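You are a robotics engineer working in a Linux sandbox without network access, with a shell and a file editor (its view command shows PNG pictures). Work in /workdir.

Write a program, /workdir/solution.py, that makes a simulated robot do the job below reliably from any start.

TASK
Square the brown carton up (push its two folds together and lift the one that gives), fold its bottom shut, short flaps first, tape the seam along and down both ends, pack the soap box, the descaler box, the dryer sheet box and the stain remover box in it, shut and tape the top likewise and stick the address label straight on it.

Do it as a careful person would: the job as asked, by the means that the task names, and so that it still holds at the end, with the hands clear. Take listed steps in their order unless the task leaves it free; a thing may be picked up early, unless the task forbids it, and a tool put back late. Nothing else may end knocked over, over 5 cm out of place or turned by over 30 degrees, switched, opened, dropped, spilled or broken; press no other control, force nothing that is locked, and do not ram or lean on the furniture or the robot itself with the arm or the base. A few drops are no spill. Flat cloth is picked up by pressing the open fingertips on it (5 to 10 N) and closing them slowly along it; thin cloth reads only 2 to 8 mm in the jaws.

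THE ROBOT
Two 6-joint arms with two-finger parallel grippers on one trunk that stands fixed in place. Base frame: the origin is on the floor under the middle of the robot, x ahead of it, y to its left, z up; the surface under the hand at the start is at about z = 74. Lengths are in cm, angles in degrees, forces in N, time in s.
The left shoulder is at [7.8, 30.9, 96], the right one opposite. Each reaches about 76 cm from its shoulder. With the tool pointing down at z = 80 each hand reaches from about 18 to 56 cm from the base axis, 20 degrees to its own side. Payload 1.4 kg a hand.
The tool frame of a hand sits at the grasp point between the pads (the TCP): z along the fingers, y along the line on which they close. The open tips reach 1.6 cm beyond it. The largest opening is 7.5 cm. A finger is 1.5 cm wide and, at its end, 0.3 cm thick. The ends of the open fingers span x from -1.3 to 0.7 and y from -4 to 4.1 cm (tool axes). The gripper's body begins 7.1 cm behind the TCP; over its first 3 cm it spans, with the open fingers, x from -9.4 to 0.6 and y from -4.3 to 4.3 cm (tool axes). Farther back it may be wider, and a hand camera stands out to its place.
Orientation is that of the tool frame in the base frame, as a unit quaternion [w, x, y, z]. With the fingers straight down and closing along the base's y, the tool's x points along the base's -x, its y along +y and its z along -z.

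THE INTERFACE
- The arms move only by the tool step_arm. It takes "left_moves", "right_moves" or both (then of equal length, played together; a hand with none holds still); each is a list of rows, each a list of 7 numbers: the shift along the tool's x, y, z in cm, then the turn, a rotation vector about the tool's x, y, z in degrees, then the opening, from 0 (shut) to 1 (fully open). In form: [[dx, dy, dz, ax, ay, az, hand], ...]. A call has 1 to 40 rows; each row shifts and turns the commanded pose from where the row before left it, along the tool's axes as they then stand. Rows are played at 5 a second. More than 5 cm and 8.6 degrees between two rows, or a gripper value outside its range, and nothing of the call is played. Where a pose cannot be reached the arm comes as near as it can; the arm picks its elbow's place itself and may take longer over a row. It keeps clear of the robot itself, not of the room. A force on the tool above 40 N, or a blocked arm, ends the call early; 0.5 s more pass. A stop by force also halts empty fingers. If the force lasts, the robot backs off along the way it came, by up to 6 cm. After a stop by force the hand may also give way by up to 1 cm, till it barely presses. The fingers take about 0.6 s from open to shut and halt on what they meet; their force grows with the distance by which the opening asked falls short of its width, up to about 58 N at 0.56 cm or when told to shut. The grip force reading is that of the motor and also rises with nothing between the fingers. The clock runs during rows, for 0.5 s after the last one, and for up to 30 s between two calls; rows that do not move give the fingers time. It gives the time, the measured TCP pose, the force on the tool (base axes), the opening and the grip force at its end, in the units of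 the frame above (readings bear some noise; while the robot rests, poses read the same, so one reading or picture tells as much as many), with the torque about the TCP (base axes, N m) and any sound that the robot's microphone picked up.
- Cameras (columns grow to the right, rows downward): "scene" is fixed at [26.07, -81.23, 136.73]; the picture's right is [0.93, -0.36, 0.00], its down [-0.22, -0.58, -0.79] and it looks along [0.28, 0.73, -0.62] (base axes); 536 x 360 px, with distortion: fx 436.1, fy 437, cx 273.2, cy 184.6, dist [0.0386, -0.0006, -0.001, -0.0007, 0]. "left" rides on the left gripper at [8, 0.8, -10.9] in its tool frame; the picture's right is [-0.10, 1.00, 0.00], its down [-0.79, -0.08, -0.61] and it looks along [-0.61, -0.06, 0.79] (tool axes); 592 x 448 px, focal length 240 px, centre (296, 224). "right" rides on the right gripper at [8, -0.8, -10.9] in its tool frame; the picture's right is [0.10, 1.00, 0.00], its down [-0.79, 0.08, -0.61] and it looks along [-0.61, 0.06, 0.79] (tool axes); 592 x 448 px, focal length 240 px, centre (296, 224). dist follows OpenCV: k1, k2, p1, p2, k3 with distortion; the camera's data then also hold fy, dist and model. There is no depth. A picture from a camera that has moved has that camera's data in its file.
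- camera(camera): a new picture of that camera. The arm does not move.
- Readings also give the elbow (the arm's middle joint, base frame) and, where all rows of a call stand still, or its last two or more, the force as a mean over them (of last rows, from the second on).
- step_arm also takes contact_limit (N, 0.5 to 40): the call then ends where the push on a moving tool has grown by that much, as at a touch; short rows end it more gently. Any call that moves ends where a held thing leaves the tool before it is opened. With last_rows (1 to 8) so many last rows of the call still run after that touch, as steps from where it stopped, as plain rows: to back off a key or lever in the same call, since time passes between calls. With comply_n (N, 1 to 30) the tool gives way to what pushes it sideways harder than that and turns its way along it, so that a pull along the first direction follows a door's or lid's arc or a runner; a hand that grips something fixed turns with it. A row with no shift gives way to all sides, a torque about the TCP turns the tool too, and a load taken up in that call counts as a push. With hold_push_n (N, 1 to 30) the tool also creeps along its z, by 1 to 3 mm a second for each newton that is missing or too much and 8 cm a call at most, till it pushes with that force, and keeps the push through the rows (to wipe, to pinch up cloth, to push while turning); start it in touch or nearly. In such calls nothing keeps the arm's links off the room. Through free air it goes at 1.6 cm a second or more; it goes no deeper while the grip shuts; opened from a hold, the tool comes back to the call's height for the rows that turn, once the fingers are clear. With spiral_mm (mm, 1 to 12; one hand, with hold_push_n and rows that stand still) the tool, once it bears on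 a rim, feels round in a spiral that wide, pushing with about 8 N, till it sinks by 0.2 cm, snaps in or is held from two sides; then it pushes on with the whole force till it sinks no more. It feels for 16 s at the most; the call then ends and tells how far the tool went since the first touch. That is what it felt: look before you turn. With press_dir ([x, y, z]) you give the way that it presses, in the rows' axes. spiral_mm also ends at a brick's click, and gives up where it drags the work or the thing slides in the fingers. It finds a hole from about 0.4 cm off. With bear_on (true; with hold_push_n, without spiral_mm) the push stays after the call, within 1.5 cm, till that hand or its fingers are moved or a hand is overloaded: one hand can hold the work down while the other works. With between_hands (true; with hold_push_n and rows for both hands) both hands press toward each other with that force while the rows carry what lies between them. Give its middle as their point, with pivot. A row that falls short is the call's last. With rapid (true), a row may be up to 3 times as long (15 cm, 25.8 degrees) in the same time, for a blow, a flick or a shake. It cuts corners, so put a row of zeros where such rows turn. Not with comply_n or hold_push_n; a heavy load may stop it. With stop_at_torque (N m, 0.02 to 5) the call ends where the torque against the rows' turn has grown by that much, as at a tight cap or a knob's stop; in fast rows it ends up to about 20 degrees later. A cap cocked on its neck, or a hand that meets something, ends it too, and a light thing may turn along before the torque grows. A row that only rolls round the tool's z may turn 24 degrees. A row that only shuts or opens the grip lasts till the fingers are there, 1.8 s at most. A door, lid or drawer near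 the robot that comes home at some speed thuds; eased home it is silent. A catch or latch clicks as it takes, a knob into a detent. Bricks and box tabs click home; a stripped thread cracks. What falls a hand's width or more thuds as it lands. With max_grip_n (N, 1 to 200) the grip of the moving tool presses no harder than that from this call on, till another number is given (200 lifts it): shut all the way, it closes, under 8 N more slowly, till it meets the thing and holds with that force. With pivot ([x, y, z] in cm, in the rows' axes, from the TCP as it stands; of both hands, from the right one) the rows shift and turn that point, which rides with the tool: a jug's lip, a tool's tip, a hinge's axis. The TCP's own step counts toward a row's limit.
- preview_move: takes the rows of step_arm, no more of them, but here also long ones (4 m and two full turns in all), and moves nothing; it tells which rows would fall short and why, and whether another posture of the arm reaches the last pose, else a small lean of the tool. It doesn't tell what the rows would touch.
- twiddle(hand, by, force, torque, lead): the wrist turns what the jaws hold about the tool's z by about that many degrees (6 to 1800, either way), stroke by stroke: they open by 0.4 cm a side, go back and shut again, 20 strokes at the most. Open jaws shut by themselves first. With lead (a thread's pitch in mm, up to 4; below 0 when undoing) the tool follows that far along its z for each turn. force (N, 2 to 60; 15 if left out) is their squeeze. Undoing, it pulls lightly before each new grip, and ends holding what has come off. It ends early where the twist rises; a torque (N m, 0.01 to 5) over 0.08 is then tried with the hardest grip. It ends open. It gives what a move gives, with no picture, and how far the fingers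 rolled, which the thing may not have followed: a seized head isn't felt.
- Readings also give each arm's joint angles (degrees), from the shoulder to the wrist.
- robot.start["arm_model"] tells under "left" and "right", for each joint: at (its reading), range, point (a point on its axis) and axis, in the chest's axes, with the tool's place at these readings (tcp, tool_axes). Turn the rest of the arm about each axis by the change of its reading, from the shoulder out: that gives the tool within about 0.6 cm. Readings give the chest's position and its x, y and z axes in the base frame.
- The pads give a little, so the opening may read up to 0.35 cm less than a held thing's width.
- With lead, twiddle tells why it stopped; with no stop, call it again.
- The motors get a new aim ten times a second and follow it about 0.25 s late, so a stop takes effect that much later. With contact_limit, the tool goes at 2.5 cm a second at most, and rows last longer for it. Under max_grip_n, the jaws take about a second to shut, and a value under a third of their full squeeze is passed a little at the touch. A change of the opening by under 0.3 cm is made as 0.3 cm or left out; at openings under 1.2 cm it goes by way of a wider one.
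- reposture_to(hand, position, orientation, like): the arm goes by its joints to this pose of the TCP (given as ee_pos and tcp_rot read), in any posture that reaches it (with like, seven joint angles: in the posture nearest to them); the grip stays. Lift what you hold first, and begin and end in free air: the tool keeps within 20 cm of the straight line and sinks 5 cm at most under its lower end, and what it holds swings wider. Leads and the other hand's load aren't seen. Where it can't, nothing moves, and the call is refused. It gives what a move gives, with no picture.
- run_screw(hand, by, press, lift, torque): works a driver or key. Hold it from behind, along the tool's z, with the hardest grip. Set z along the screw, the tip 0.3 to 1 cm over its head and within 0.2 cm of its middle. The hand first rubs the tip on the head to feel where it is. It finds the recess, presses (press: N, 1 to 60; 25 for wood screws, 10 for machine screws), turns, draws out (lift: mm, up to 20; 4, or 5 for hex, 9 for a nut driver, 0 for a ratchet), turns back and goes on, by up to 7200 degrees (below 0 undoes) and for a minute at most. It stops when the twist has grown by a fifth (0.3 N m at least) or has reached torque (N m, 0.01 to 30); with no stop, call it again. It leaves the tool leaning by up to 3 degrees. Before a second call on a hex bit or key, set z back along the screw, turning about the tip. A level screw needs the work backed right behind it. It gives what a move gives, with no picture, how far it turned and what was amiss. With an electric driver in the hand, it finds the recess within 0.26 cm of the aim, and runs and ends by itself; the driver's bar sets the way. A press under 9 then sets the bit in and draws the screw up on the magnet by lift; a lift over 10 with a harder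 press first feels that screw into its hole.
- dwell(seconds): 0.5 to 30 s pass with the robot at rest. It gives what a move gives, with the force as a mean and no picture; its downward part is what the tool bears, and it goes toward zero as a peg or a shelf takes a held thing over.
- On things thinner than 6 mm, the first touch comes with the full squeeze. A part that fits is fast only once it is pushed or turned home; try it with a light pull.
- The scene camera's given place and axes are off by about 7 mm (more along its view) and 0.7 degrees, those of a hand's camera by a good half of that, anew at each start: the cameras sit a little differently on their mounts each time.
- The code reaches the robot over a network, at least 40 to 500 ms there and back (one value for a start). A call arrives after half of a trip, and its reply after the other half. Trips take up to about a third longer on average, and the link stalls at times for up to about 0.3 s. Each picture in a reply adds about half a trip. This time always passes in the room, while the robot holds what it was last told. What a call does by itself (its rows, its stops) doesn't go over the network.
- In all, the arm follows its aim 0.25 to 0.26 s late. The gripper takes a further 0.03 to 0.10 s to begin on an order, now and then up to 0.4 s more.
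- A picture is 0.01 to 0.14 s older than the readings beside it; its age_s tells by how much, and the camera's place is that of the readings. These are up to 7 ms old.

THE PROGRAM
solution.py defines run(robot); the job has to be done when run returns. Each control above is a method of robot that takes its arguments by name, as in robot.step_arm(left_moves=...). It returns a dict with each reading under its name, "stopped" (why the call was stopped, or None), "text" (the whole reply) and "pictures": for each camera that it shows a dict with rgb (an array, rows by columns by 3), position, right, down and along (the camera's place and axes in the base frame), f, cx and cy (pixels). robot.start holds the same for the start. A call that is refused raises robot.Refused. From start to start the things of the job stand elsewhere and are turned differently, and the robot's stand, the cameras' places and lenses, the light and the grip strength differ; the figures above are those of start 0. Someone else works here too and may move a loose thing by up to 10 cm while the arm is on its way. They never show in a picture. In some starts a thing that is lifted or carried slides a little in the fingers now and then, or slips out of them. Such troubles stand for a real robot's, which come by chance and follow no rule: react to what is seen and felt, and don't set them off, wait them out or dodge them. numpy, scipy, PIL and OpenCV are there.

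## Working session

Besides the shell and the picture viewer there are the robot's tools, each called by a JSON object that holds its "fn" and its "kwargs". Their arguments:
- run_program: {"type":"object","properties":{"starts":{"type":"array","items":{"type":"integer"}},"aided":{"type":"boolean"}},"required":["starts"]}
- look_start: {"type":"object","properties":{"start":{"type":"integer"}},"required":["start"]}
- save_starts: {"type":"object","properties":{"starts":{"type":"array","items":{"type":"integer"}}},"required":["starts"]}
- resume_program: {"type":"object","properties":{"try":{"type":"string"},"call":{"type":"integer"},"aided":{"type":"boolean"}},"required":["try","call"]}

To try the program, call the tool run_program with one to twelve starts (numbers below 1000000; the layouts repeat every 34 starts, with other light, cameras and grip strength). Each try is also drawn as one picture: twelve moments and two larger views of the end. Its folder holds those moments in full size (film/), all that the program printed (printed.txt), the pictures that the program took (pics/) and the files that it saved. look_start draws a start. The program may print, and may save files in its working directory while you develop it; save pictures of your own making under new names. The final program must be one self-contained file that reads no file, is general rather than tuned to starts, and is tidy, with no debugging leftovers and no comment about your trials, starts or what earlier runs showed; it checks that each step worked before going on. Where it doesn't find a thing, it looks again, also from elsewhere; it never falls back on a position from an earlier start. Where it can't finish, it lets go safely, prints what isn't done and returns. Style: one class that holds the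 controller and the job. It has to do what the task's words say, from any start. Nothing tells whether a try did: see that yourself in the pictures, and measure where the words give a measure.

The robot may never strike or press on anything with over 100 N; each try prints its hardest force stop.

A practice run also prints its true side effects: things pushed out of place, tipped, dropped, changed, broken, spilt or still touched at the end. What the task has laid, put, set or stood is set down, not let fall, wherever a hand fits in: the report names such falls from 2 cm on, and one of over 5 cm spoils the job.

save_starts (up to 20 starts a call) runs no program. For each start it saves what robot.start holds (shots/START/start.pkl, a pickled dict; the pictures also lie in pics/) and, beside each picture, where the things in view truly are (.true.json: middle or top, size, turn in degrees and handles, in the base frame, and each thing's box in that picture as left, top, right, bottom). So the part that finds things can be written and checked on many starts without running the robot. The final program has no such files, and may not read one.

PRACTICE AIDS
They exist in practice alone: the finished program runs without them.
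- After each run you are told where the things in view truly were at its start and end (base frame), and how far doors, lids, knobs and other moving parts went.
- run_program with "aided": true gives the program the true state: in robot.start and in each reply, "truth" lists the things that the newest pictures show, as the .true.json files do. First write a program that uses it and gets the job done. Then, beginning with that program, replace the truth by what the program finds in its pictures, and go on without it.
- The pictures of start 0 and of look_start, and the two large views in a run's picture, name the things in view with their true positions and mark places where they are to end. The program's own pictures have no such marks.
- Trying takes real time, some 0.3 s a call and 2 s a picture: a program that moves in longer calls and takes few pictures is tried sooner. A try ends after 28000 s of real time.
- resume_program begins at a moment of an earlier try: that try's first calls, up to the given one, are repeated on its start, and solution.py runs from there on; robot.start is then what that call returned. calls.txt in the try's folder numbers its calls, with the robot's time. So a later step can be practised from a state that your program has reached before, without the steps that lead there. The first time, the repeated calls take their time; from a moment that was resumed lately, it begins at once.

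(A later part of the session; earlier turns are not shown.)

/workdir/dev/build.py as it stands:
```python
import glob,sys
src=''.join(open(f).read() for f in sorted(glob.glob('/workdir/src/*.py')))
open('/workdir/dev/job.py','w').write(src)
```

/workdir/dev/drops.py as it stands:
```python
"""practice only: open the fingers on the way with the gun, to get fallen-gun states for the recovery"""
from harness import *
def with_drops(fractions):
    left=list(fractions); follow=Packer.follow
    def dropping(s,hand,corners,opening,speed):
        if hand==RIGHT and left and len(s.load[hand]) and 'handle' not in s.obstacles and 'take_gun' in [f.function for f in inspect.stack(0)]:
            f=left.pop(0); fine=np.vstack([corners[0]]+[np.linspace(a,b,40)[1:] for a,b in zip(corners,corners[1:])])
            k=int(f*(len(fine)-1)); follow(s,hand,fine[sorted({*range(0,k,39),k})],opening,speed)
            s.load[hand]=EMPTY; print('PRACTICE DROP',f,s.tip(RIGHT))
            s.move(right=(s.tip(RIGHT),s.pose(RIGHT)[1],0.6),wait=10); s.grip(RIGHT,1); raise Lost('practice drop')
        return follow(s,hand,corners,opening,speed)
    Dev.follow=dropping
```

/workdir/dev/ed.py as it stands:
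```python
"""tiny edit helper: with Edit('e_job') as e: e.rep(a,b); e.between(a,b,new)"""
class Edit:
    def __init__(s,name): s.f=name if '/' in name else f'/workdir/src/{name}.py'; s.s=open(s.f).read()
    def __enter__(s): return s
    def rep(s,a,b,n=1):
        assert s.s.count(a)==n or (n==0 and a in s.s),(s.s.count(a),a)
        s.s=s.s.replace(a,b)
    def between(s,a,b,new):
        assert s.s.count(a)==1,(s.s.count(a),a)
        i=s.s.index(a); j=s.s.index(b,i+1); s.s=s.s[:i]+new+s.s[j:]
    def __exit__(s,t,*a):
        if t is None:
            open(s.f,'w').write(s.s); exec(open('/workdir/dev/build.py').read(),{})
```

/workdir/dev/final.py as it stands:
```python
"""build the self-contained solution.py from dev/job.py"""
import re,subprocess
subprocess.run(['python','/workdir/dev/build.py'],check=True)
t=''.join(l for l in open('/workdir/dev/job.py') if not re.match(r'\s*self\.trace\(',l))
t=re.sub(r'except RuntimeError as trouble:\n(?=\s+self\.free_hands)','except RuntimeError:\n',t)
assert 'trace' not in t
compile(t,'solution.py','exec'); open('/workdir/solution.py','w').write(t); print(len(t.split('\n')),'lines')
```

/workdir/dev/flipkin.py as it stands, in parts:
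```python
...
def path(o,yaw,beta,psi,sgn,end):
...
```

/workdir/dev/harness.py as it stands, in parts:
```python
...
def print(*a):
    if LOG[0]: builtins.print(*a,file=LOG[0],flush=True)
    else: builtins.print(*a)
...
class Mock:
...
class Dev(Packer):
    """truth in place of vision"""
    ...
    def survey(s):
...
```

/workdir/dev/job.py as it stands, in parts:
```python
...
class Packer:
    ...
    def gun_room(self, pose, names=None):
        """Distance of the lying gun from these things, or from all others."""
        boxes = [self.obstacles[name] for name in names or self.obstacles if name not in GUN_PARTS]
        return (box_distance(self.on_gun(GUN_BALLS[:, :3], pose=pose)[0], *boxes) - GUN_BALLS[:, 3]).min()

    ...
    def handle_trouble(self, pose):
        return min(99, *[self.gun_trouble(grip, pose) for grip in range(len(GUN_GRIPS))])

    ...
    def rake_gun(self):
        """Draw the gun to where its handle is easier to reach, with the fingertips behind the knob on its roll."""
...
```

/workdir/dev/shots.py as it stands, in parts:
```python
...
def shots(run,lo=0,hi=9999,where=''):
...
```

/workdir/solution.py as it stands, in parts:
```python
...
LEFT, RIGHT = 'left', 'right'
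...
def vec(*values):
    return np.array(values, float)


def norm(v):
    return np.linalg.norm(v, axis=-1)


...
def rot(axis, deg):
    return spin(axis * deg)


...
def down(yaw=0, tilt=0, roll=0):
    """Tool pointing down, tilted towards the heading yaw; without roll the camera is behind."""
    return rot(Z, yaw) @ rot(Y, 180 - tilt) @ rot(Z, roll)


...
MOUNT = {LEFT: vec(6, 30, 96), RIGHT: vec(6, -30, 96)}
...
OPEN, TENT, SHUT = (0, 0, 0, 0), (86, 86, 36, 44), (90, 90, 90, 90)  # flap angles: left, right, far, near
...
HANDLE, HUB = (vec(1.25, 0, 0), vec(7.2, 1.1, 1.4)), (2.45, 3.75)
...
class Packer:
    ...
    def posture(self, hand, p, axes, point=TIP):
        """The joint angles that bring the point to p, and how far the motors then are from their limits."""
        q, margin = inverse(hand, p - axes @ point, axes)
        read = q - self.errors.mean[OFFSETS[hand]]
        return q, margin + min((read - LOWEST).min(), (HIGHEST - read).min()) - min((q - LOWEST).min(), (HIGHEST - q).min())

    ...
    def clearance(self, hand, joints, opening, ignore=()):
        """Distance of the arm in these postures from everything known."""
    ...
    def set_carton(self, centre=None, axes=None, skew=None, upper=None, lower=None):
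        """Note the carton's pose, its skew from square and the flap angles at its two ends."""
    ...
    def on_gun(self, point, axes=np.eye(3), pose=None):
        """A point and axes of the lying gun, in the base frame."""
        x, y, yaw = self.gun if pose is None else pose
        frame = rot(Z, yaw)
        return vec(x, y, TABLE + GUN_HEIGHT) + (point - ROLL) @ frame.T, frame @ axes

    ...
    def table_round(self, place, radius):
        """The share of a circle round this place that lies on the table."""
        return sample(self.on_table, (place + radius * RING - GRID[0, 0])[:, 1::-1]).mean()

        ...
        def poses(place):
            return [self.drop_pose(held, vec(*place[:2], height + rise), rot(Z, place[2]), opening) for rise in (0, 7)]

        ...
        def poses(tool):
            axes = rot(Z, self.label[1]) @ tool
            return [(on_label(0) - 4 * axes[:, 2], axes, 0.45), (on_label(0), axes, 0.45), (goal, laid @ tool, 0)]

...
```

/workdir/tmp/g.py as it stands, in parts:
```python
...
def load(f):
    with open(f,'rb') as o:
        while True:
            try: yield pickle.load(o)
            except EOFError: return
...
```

```bash
cd /workdir; cp tmp/sol_113.py solution.py; for s in 541 542 543 544 545 546; do echo "=== $s"; sed -n '/CKPT tape /,$p' runs/120_start$s/log.txt | grep -E "PRACTICE|seek gun|TROUBLE|rake|gun way|saw gun" | cut -c1-150 | head -13; done
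```

```text
=== 541
       gun way 2:[ 37.7 -59.5 260.3] 0:[ 37.7 -52.5 220.3]
   saw gun moved [ 0.1  0.6 -6.9] err [ 0.2 -0.1  0.4] q0.67
       gun way 0:[ 37.8 -51.9 213.4]
   saw gun moved [-0.3  0.2  0.4] err [ 0.3 -0.1  0.7] q0.79
PRACTICE DROP 0.7098355677073198 [ 52.5 -35.2  99.9]
   seek gun (array([ 52., -29., -30.]), 0.33, array([ 0.3,  0.3, 20. ])) true [ 56.4 -40.8 -98. ]
   seek gun (array([ 52.2, -28.9, -30. ]), 0.5, array([ 0.2,  0.3, 20. ])) true [ 56.4 -40.8 -98. ]
   seek gun (array([ 52. , -29.2, -30. ]), 0.36, array([ 0.3,  0.3, 20. ])) true [ 56.4 -40.8 -98. ]
       TROUBLE the tape gun was not found
   seek gun (array([ 51.9, -29. , -30. ]), 0.34, array([ 0.3,  0.3, 20. ])) true [ 56.4 -40.8 -98. ]
   seek gun (array([ 52.2, -28.7, -30. ]), 0.5, array([ 0.2,  0.3, 20. ])) true [ 56.4 -40.8 -98. ]
   seek gun (array([ 52. , -28.8, -30. ]), 0.33, array([ 0.3,  0.3, 20. ])) true [ 56.4 -40.8 -98. ]
       gun way 0:[ 37.8 -51.9 213.4]
=== 542
       gun way 1:[ 47.  -60.  251.3] 0:[ 43.5 -53.  231.3]
   saw gun moved [-0.8 -0.7 -0.9] err [ 0.7 -0.5  0.4] q0.79
       gun way 0:[ 53.2 -53.6 250.4]
   saw gun moved [ 0.1  0.5 -0. ] err [ 0.6 -0.3  0.2] q0.83
PRACTICE DROP 0.5440625666004438 [ 56.7 -35.4  92.9]
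   seek gun (array([ 57.3, -33.6, 228.9]), 0.81, array([0.2, 0.2, 0.5])) true [  56.4  -33.3 -131. ]
   chose choose rake_gun right cost 119.1 base [119.05]
       rake 60 17 45 cost 110 from [ 57.3 -33.6 228.9]
#170 travel:644/rake_gun:1669/bring_gun:1684/take_gun:1722/tape_s R[ 57.3 -33.9  85.5] e0.3 F2 g7.48 C[ 44.7 -20.2  86.6] y134 uz-0 w-90 sk-1  
   saw gun moved [ 0.   0.  -0.4] err [ 0.9 -0.3 -0.5] q0.76
#173 reach:547/rake_gun:1672/bring_gun:1684/take_gun:1722/tape_se R[ 58.9 -31.   81.6] e0.3 F0 g1.46 C[ 44.7 -20.2  86.6] y134 uz-0 w-90 sk-1  
#174 rake_gun:1673/bring_gun:1684/take_gun:1722/tape_seam:1827/ta R[ 49.3 -48.3  79.9] e4.5 F8 g1.45 C[ 44.7 -20.2  86.6] y134 uz0 w-90 sk-1  
#175 rake_gun:1675/bring_gun:1684/take_gun:1722/tape_seam:1827/ta R[ 49.4 -47.9  85.5] e0.6 F2 g1.46 C[ 44.7 -20.3  86.6] y134 uz0 w-90 sk-1  
=== 543
       gun way 1:[ 47.6 -61.3 261.9] 0:[ 44.1 -54.3 241.9]
   saw gun moved [-0.7 -0.4 -0.4] err [-0.7  0.2  0.6] q0.77
       gun way 0:[ 43.4 -54.7 241.6]
   saw gun moved [ 0.2 -0.2  1.8] err [-0.   0.4  0.8] q0.82
PRACTICE DROP 0.5478682839148089 [ 49.7 -38.2  95.7]
   seek gun (array([ 50.8, -38.5, 244.9]), 0.83, array([0.2, 0.2, 0.5])) true [  50.9  -38.6 -116. ]
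   chose choose rake_gun right cost 107.5 base [105.31]
       rake 60 17 15 cost 102 from [ 50.8 -38.5 244.9]
#184 travel:644/rake_gun:1669/bring_gun:1684/take_gun:1722/tape_s R[ 50.8 -38.5  85.6] e0.3 F2 g7.48 C[ 41.7 -20.   86.6] y129 uz-0 w-90 sk-1 bt-3 ft4
   saw gun moved [0.2 0.1 0.5] err [0.1 0.2 1.4] q0.86
#187 reach:547/rake_gun:1672/bring_gun:1684/take_gun:1722/tape_se R[ 52.5 -35.9  81.7] e0.3 F1 g1.54 C[ 41.7 -20.   86.6] y129 uz-0 w-90 sk-1 bt-3 ft4
#188 rake_gun:1673/bring_gun:1684/take_gun:1722/tape_seam:1827/ta R[ 42.1 -53.5  79.5] e2.4 F5 g1.54 C[ 41.7 -20.   86.6] y129 uz0 w-90 sk-1 bt-3 ft4 
#189 rake_gun:1675/bring_gun:1684/take_gun:1722/tape_seam:1827/ta R[ 41.9 -53.2  85.1] e0.6 F1 g1.54 C[ 41.6 -20.   86.6] y129 uz-0 w-90 sk-1 bt-3 ft4
=== 544
       gun way 1:[ 48.2 -58.5 254.2] 0:[ 44.7 -55.  234.2]
   saw gun moved [-0.1 -0.3  0.1] err [-0.8  0.1  0.3] q0.75
       gun way 0:[ 44.6 -55.3 234.3]
   saw gun moved [-0.2  0.1  0.5] err [-0.5  0.   0.7] q0.79
PRACTICE DROP 0.796152608615665 [ 52.3 -31.9  99.9]
   seek gun (array([ 67.8, -34.7, 287.8]), 0.42, array([0.3, 0.4, 1.4])) true [ 69.8 -39.  -75. ]
   seek gun (array([ 57. , -19.5, 111.2]), 0.37, array([0.2, 0.3, 0.8])) true [ 69.8 -39.  -75. ]
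   seek gun (array([ 59.7, -27.7, 310. ]), 0.28, array([ 0.2,  0.3, 20. ])) true [ 69.8 -39.  -75. ]
       TROUBLE the tape gun was not found
   seek gun (array([ 67.6, -34.6, 287.3]), 0.4, array([0.3, 0.4, 1.4])) true [ 69.8 -39.  -75. ]
   seek gun (array([ 56.9, -19.4, 111.9]), 0.34, array([0.2, 0.3, 0.9])) true [ 69.8 -39.  -75. ]
   seek gun (array([ 64.4, -39.6, 269.7]), 0.27, array([0.2, 0.2, 0.5])) true [ 69.8 -39.  -75. ]
       gun way 0:[ 44.6 -55.3 234.3]
=== 545
       gun way 1:[ 46.4 -59.1 247.9] 0:[ 42.9 -52.1 227.9]
   saw gun moved [-0.3 -0.5 -1.4] err [-1.6 -1.3 -1.5] q0.79
       gun way 0:[ 42.6 -52.6 226.5]
   saw gun moved [ 0.1 -0.   0.1] err [-1.1 -0.8  0. ] q0.81
PRACTICE DROP 0.47450174819195406 [ 51.  -36.9  88. ]
   seek gun (array([ 46.8, -39.2, 227.2]), 0.77, array([0.2, 0.2, 0.5])) true [  47.9  -37.9 -132. ]
   chose choose rake_gun right cost 98.0 base [96.11]
       rake 60 17 30 cost 90 from [ 46.8 -39.2 227.2]
#213 travel:644/rake_gun:1669/bring_gun:1684/take_gun:1722/tape_s R[ 46.9 -39.3  85.6] e0.3 F2 g7.50 C[ 42.5 -18.7  86.6] y132 uz0 w-90 sk-1  
   saw gun moved [0.3 0.2 3.4] err [-0.8 -1.   2.5] q0.81
#216 reach:547/rake_gun:1672/bring_gun:1684/take_gun:1722/tape_se R[ 48.7 -36.5  81.6] e0.3 F0 g1.51 C[ 42.5 -18.8  86.6] y133 uz-0 w-90 sk-1  
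#217 rake_gun:1673/bring_gun:1684/take_gun:1722/tape_seam:1827/ta R[ 38.9 -54.   79.7] e3.0 F9 g1.51 C[ 42.5 -18.8  86.6] y132 uz0 w-90 sk-1 ft4 
#218 rake_gun:1675/bring_gun:1684/take_gun:1722/tape_seam:1827/ta R[ 38.5 -53.9  85.2] e0.7 F0 g1.51 C[ 42.5 -18.8  86.6] y132 uz0 w-90 sk-1 ft4 
=== 546
       gun way 2:[ 52.8 -57.9 262.8] 0:[ 49.3 -50.9 242.8]
   saw gun moved [ 0.2 -1.5 -1.5] err [-0.  -1.4 -0.8] q0.79
       gun way 0:[ 49.5 -52.4 241.2]
   saw gun moved [0.1 0.9 0.5] err [-0.2 -0.8  0.3] q0.85
PRACTICE DROP 0.6168303032013069 [ 55.4 -35.   95.1]
   seek gun (array([ 57.6, -33.3, 256.2]), 0.76, array([0.2, 0.2, 0.6])) true [  57.6  -32.1 -104. ]
   chose choose rake_gun right cost 226.1 base [224.86]
       rake 75 11 30 cost 219 from [ 57.6 -33.3 256.2]
#198 travel:644/rake_gun:1669/bring_gun:1684/take_gun:1722/tape_s R[ 57.6 -33.5  85.5] e0.2 F2 g7.49 C[ 42.5 -20.   86.6] y132 uz0 w-90 sk-1  
   saw gun moved [0.4 0.1 1.1] err [ 0.4 -1.   1.4] q0.73
#201 reach:547/rake_gun:1672/bring_gun:1684/take_gun:1722/tape_se R[ 58.8 -30.3  81.6] e0.2 F1 g1.49 C[ 42.5 -20.   86.6] y133 uz-0 w-90 sk-1 ft7 
#202 rake_gun:1673/bring_gun:1684/take_gun:1722/tape_seam:1827/ta R[ 55.3 -44.1  79.8] e4.0 F10 g1.49 C[ 42.5 -20.   86.6] y133 uz-0 w-90 sk-1 ft7 
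#203 rake_gun:1675/bring_gun:1684/take_gun:1722/tape_seam:1827/ta R[ 55.8 -44.   84.8] e0.7 F4 g1.49 C[ 42.4 -20.   86.6] y133 uz-0 w-90 sk-1 ft7 !!ri
```

```bash
cd /workdir; python - <<'E'
import cv2,glob,numpy as np,pickle,re
rows=[]
for s in (541,542,543,544,545,546):
    d=f'runs/120_start{s}'
    L=open(d+'/log.txt').read().split('\n')
    drops=[int(re.match(r'#(\d+)',L[i+1])[1]) for i,l in enumerate(L) if l.startswith('PRACTICE')]
    f=open(d+'/shots.pkl','rb'); ims=[]
    todo=list(drops)
    while todo:
        try: r=pickle.load(f)
        except EOFError: break
        if r['n']>todo[0] and r['camera']=='right':
            todo.pop(0); im=cv2.rotate(cv2.cvtColor(np.asarray(r['pic']['rgb']),cv2.COLOR_RGB2BGR),cv2.ROTATE_180)[150:]
            im=cv2.resize(im,(500,252)); cv2.putText(im,f'{s} #{r["n"]}',(4,18),0,0.6,(0,255,255),2); ims.append(im)
    while len(ims)<2: ims.append(np.zeros((252,500,3),np.uint8))
    rows.append(np.hstack(ims))
cv2.imwrite('tmp/m.png',np.vstack(rows))
E
```

```text
(no output)
```

View /workdir/tmp/m.png

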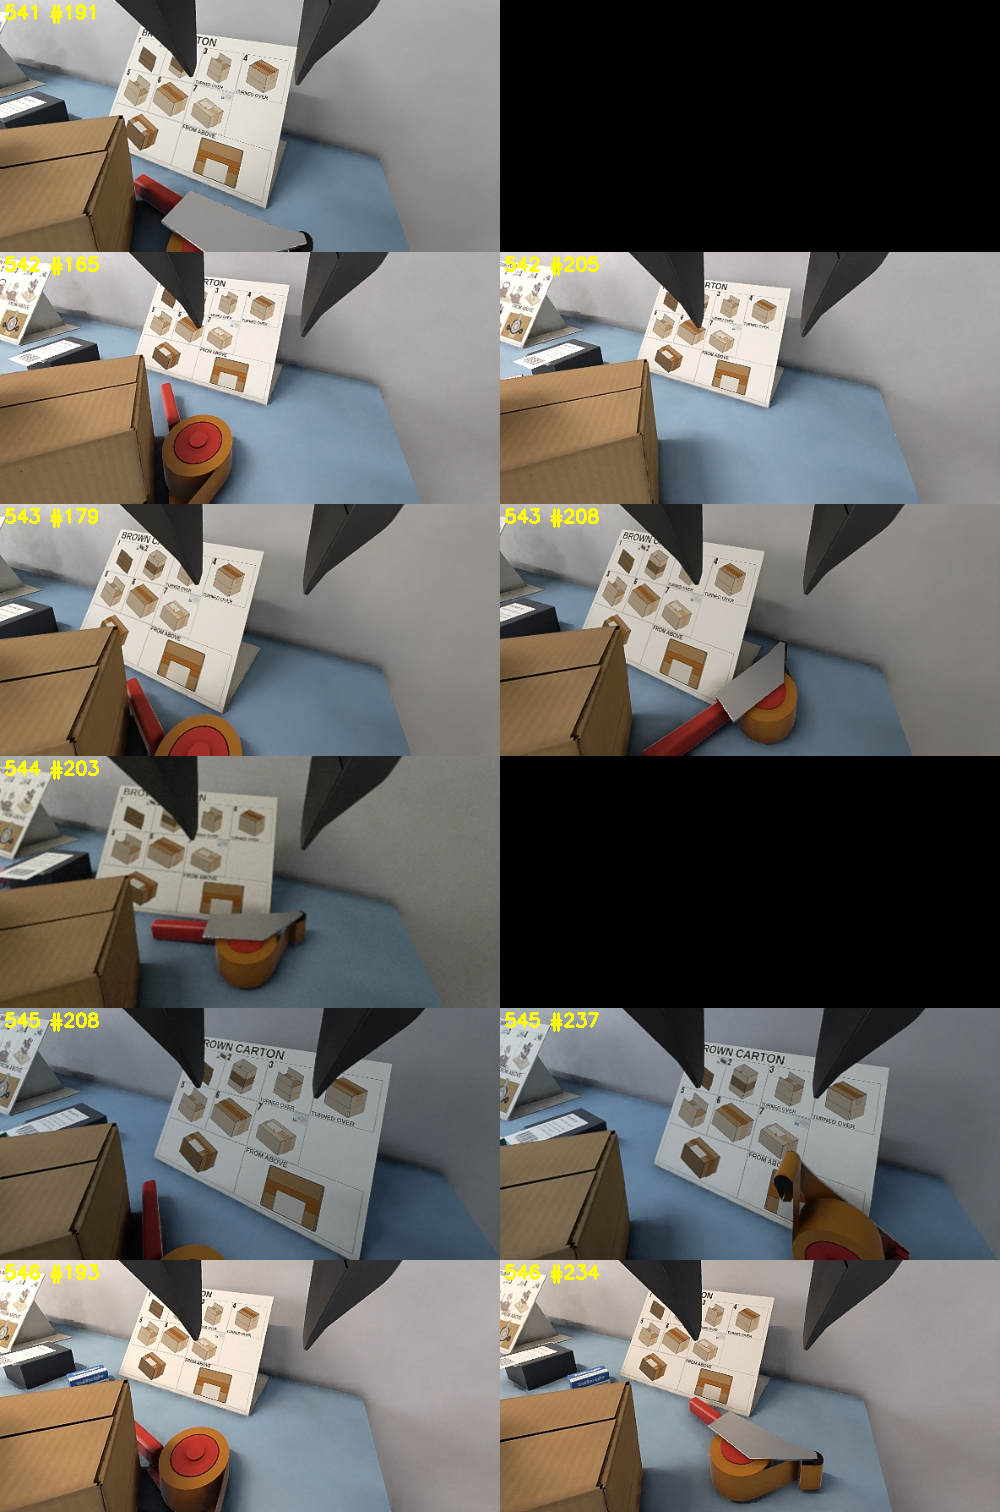

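```bash
cd /workdir; for s in 542 543 545 546; do echo "=== $s"; sed -n '/CKPT tape /,$p' runs/120_start$s/log.txt | grep -E "PRACTICE|seek gun|TROUBLE|   rake|gun way|stopped" | grep -v "^#.*[^}]$" | cut -c1-130 | sed -n 3,12p; done
```

```text
=== 542
PRACTICE DROP 0.5440625666004438 [ 56.7 -35.4  92.9]
   seek gun (array([ 57.3, -33.6, 228.9]), 0.81, array([0.2, 0.2, 0.5])) true [  56.4  -33.3 -131. ]
       rake 60 17 45 cost 110 from [ 57.3 -33.6 228.9]
   seek gun (array([ 48.3, -50. , 229.6]), 0.79, array([0.2, 0.2, 0.5])) true [  47.4  -49.4 -131. ]
       gun way 4:[ 53.2 -53.6 250.4] 0:[ 53.2 -53.6 250.4]
       gun way 0:[ 53.2 -53.6 250.4]
PRACTICE DROP 0.8825964342339574 [ 55.1 -32.5 105.6]
   seek gun None true [ 54.5 -44.8 -92. ]
   seek gun None true [ 54.5 -44.8 -92. ]
   seek gun None true [ 54.5 -44.8 -92. ]
=== 543
PRACTICE DROP 0.5478682839148089 [ 49.7 -38.2  95.7]
   seek gun (array([ 50.8, -38.5, 244.9]), 0.83, array([0.2, 0.2, 0.5])) true [  50.9  -38.6 -116. ]
       rake 60 17 15 cost 102 from [ 50.8 -38.5 244.9]
   seek gun (array([ 41.1, -56. , 243.3]), 0.87, array([0.2, 0.2, 0.5])) true [  41.2  -56.  -117. ]
       gun way 0:[ 43.4 -54.7 241.6]
PRACTICE DROP 0.752951950305016 [ 48.6 -36.9 100.8]
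   seek gun (array([ 63.9, -37.6, -28.3]), 0.59, array([0.2, 0.3, 0.8])) true [ 66.7 -39.1 -32. ]
       rake 15 17 58 cost 77 from [ 63.9 -37.6 -28.3]
   seek gun (array([ 64. , -37.3, -29. ]), 0.61, array([0.2, 0.3, 0.9])) true [ 66.7 -38.9 -32. ]
   seek gun (array([ 44.6, -44.2,  -9.3]), 0.46, array([0.2, 0.2, 0.8])) true [ 47.8 -44.6 -11. ]
=== 545
PRACTICE DROP 0.47450174819195406 [ 51.  -36.9  88. ]
   seek gun (array([ 46.8, -39.2, 227.2]), 0.77, array([0.2, 0.2, 0.5])) true [  47.9  -37.9 -132. ]
       rake 60 17 30 cost 90 from [ 46.8 -39.2 227.2]
   seek gun (array([ 37.3, -56.2, 226.6]), 0.81, array([0.3, 0.3, 0.6])) true [  38.7  -55.1 -132. ]
       gun way 0:[ 42.6 -52.6 226.5]
PRACTICE DROP 0.984793545364369 [ 51.4 -28.9 111.1]
   seek gun (array([ 56.2, -54.1,  89.2]), 0.41, array([0.3, 0.3, 1.1])) true [ 58.6 -37.1 -57. ]
   seek gun (array([ 55.4, -51.6,  93.2]), 0.29, array([0.3, 0.4, 1.1])) true [ 58.6 -37.1 -57. ]
   seek gun (array([ 56.4, -54.5,  82.6]), 0.3, array([0.3, 0.3, 0.9])) true [ 58.4 -52.3  87. ]
       TROUBLE the tape gun was not found
=== 546
PRACTICE DROP 0.6168303032013069 [ 55.4 -35.   95.1]
   seek gun (array([ 57.6, -33.3, 256.2]), 0.76, array([0.2, 0.2, 0.6])) true [  57.6  -32.1 -104. ]
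       rake 75 11 30 cost 219 from [ 57.6 -33.3 256.2]
   seek gun (array([ 54.2, -46.6, 255.6]), 0.61, array([0.2, 0.3, 0.6])) true [  54.3  -45.4 -105. ]
       gun way 4:[ 49.5 -52.4 241.2] 0:[ 49.5 -52.4 241.2]
       gun way 0:[ 49.5 -52.4 241.2]
PRACTICE DROP 0.8212273410093117 [ 55.  -31.7 102.5]
   seek gun (array([ 62.7, -40.8, 235.3]), 0.21, array([0.3, 0.4, 1.3])) true [  67.3  -40.2 -110. ]
   seek gun (array([ 63.4, -39.3, 232.4]), 0.31, array([0.2, 0.2, 0.5])) true [  67.3  -40.2 -110. ]
   seek gun (array([ 68. , -42.2, 248.8]), 0.4, array([0.3, 0.3, 1. ])) true [  67.3  -40.2 -110. ]
```

```bash
cd /workdir; export OMP_NUM_THREADS=1 OPENBLAS_NUM_THREADS=1; python - <<'E'
import sys; sys.path.insert(0,'/workdir/dev')
from ed import Edit
with Edit('e_job') as e:
    e.rep('''            if way is None:
                self.rake_gun()
                continue
''','''            if way is None:
                if attempt > 4:
                    raise RuntimeError('the tape gun is out of reach')
                self.rake_gun()
                continue
''')
    e.rep('''            self.gun = self.gun - length * rot(Z, yaw) @ X
''','''            self.gun, self.gun_moved = self.gun - length * rot(Z, yaw) @ X, True
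''')
    e.rep('''            poses = [self.gun - t * length * rot(Z, yaw) @ X for t in (0, 0.3, 0.6, 1)]
            rooms = [min(2, self.gun_room(pose)) for pose in poses]
            far = norm(self.on_gun(HANDLE[0], pose=poses[-1])[0] - MOUNT[RIGHT])
            return self.handle_trouble(poses[-1]) + 2 * far + 40 * (rooms[0] - min(rooms)) + 200 * (1 - self.table_round(poses[-1], 7))
''','''            way = [self.gun - t * length * rot(Z, yaw) @ X for t in (0, 0.3, 0.6, 1)]
            rooms = [min(2, self.gun_room(pose)) for pose in way]
            far = norm(self.on_gun(HANDLE[0], pose=way[-1])[0] - MOUNT[RIGHT])
            return self.handle_trouble(way[-1]) + 2 * far + 40 * (rooms[0] - min(rooms)) + 200 * (1 - self.table_round(way[-1], 7))
''')
    e.rep('''[(cost + 0.2 * tilt, (*stroke, tilt)) for stroke, cost in costs.items() for tilt in (15, 30, 45, 58)]''','''[(costs[stroke] + 0.2 * tilt, (*stroke, tilt)) for stroke in costs for tilt in (15, 30, 45, 58)]''')
    e.rep('''    def handle_trouble(self, pose):
''','''    def handle_trouble(self, pose):
        """The same for the easiest grip, and never infinite."""
''')
E
python dev/build.py; python dev/final.py; diff tmp/sol_113.py solution.py; python -m pyflakes solution.py 2>&1 | head; cp solution.py tmp/sol_121.py; cp -r src src_121
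python - <<'E'
import sys; sys.path.insert(0,'/workdir/dev')
from harness import *
# the new look station must be reachable and clear in every layout
bad=[]
for n in range(34):
    import io,contextlib
    with contextlib.redirect_stdout(io.StringIO()):
        p=Dev(Mock(n)); p.survey()
    p.set_carton(vec(*p.taping_spot,86.6),rot(Z,128),0,TENT,OPEN)
    q,m=p.posture(RIGHT,vec(50,-44,104),down(15,35)); c=p.clearance(RIGHT,q,1,('arm',))
    bad.append((round(float(m)),round(float(c),1)))
print(min(b[0] for b in bad),min(b[1] for b in bad))
E
cmp solution.py tmp/sol_121.py
```

```text
2279 lines
189a190
> RAKE = 0.2  # an opening that the knob on its roll cannot pass
773c774
<         """Seek the gun in these pictures or, to begin with, from above the right part of the table."""
---
>         """Seek the gun in these pictures or, to begin with, from above the right part of the table and from where the carton hides less."""
777,778c778,782
<             self.travel(RIGHT, vec(36, self.gun_home[1] / 2 - 24, 102), down(-8, 22), 1)
<         self.set_gun(*self.find('tape gun', views or self.look(RIGHT, 'scene'), 'gun', [gun_shape], 5, 6, range(-30, 330, 10), least=0.5).values)
---
>             views = []
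>             for place, tool in ((vec(50, -44, 104), down(15, 35)), (vec(36, self.gun_home[1] / 2 - 24, 102), down(-8, 22))):
>                 self.travel(RIGHT, place, tool, 1)
>                 views += self.look(RIGHT, 'scene')
>         self.set_gun(*self.find('tape gun', views, 'gun', [gun_shape], 5, 6, range(-30, 330, 10), least=0.5).values)
1531a1536,1540
>     def gun_room(self, pose, names=None):
>         """Distance of the lying gun from these things, or from all others."""
>         boxes = [self.obstacles[name] for name in names or self.obstacles if name not in GUN_PARTS]
>         return (box_distance(self.on_gun(GUN_BALLS[:, :3], pose=pose)[0], *boxes) - GUN_BALLS[:, 3]).min()
> 
1538,1539c1547
<         balls, others = self.on_gun(GUN_BALLS[:, :3], pose=pose)[0], [box for name, box in self.obstacles.items() if name not in GUN_PARTS]
<         room, past_carton = ((box_distance(balls, *boxes) - GUN_BALLS[:, 3]).min() for boxes in (others, [self.obstacles['carton']]))
---
>         room, past_carton = self.gun_room(pose), self.gun_room(pose, ['carton'])
1544a1553,1556
>     def handle_trouble(self, pose):
>         """The same for the easiest grip, and never infinite."""
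>         return min(99, *[self.gun_trouble(grip, pose) for grip in range(len(GUN_GRIPS))])
> 
1550c1562
<         """The easiest way to move the lying gun, as a list of (grip, pose); arrival gives the cost of ending so."""
---
>         """The easiest way to move the lying gun, as a list of (grip, pose), if there is any; arrival gives the cost of ending so."""
1582c1594
<         raise RuntimeError('the tape gun is out of reach')
---
>         return None
1627a1640,1668
>     def rake_gun(self):
>         """Draw the gun to where its handle is easier to reach, with the fingertips behind the knob on its roll."""
>         def on_hub(yaw, ahead, rise=0):
>             return self.on_gun(ROLL)[0] + rot(Z, yaw) @ vec(ahead, 0, HUB[0] + rise)
> 
>         def cost(yaw, length):
>             way = [self.gun - t * length * rot(Z, yaw) @ X for t in (0, 0.3, 0.6, 1)]
>             rooms = [min(2, self.gun_room(pose)) for pose in way]
>             far = norm(self.on_gun(HANDLE[0], pose=way[-1])[0] - MOUNT[RIGHT])
>             return self.handle_trouble(way[-1]) + 2 * far + 40 * (rooms[0] - min(rooms)) + 200 * (1 - self.table_round(way[-1], 7))
> 
>         def poses(option):
>             yaw, length, tilt = option
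>             return [(on_hub(yaw, ahead, rise), down(yaw, tilt), RAKE) for ahead, rise in ((3, 0), (0, 6), (1 - length, 0))]
> 
>         costs = {stroke: cost(*stroke) for stroke in product(range(-90, 91, 15), (6, 11, 17))}
>         yaw, length, tilt = self.choose(RIGHT, [(costs[stroke] + 0.2 * tilt, (*stroke, tilt)) for stroke in costs for tilt in (15, 30, 45, 58)],
>                                         poses, GUN_PARTS)
>         expected, tool = self.gun, down(yaw, tilt)
>         self.travel(RIGHT, on_hub(yaw, 0, 6), tool, 1)
>         self.see_gun()
>         if norm((self.gun - expected)[:2]) < 3:
>             self.reach(RIGHT, (on_hub(yaw, 3, 2), tool, RAKE))
>             self.move(right=[pushing(RIGHT, on_hub(yaw, ahead), tool, rot(Z, yaw) @ vec(-pull, 0, -push))
>                              for ahead, pull, push in ((3, 0, 0), (3, 0, 6), (1, 5, 6), (1 - length, 5, 6))], step=1, wait=1)
>             self.move(right=[(self.tip(RIGHT) + rise * Z, tool) for rise in (0, 6)], step=1.5)
>             self.gun, self.gun_moved = self.gun - length * rot(Z, yaw) @ X, True
>             self.find_gun()
> 
1631a1673,1677
>             if way is None:
>                 if attempt > 4:
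>                     raise RuntimeError('the tape gun is out of reach')
>                 self.rake_gun()
>                 continue
1685d1730
<             trouble = min(99, *[self.gun_trouble(grip, self.gun) for grip in range(len(GUN_GRIPS))])
1687c1732
<             return trouble + nearness + 0.5 * norm(step * vec(1, 1, 0.1))
---
>             return self.handle_trouble(self.gun) + nearness + 0.5 * norm(step * vec(1, 1, 0.1))
python3.13: No module named pyflakes
23 4.2
```

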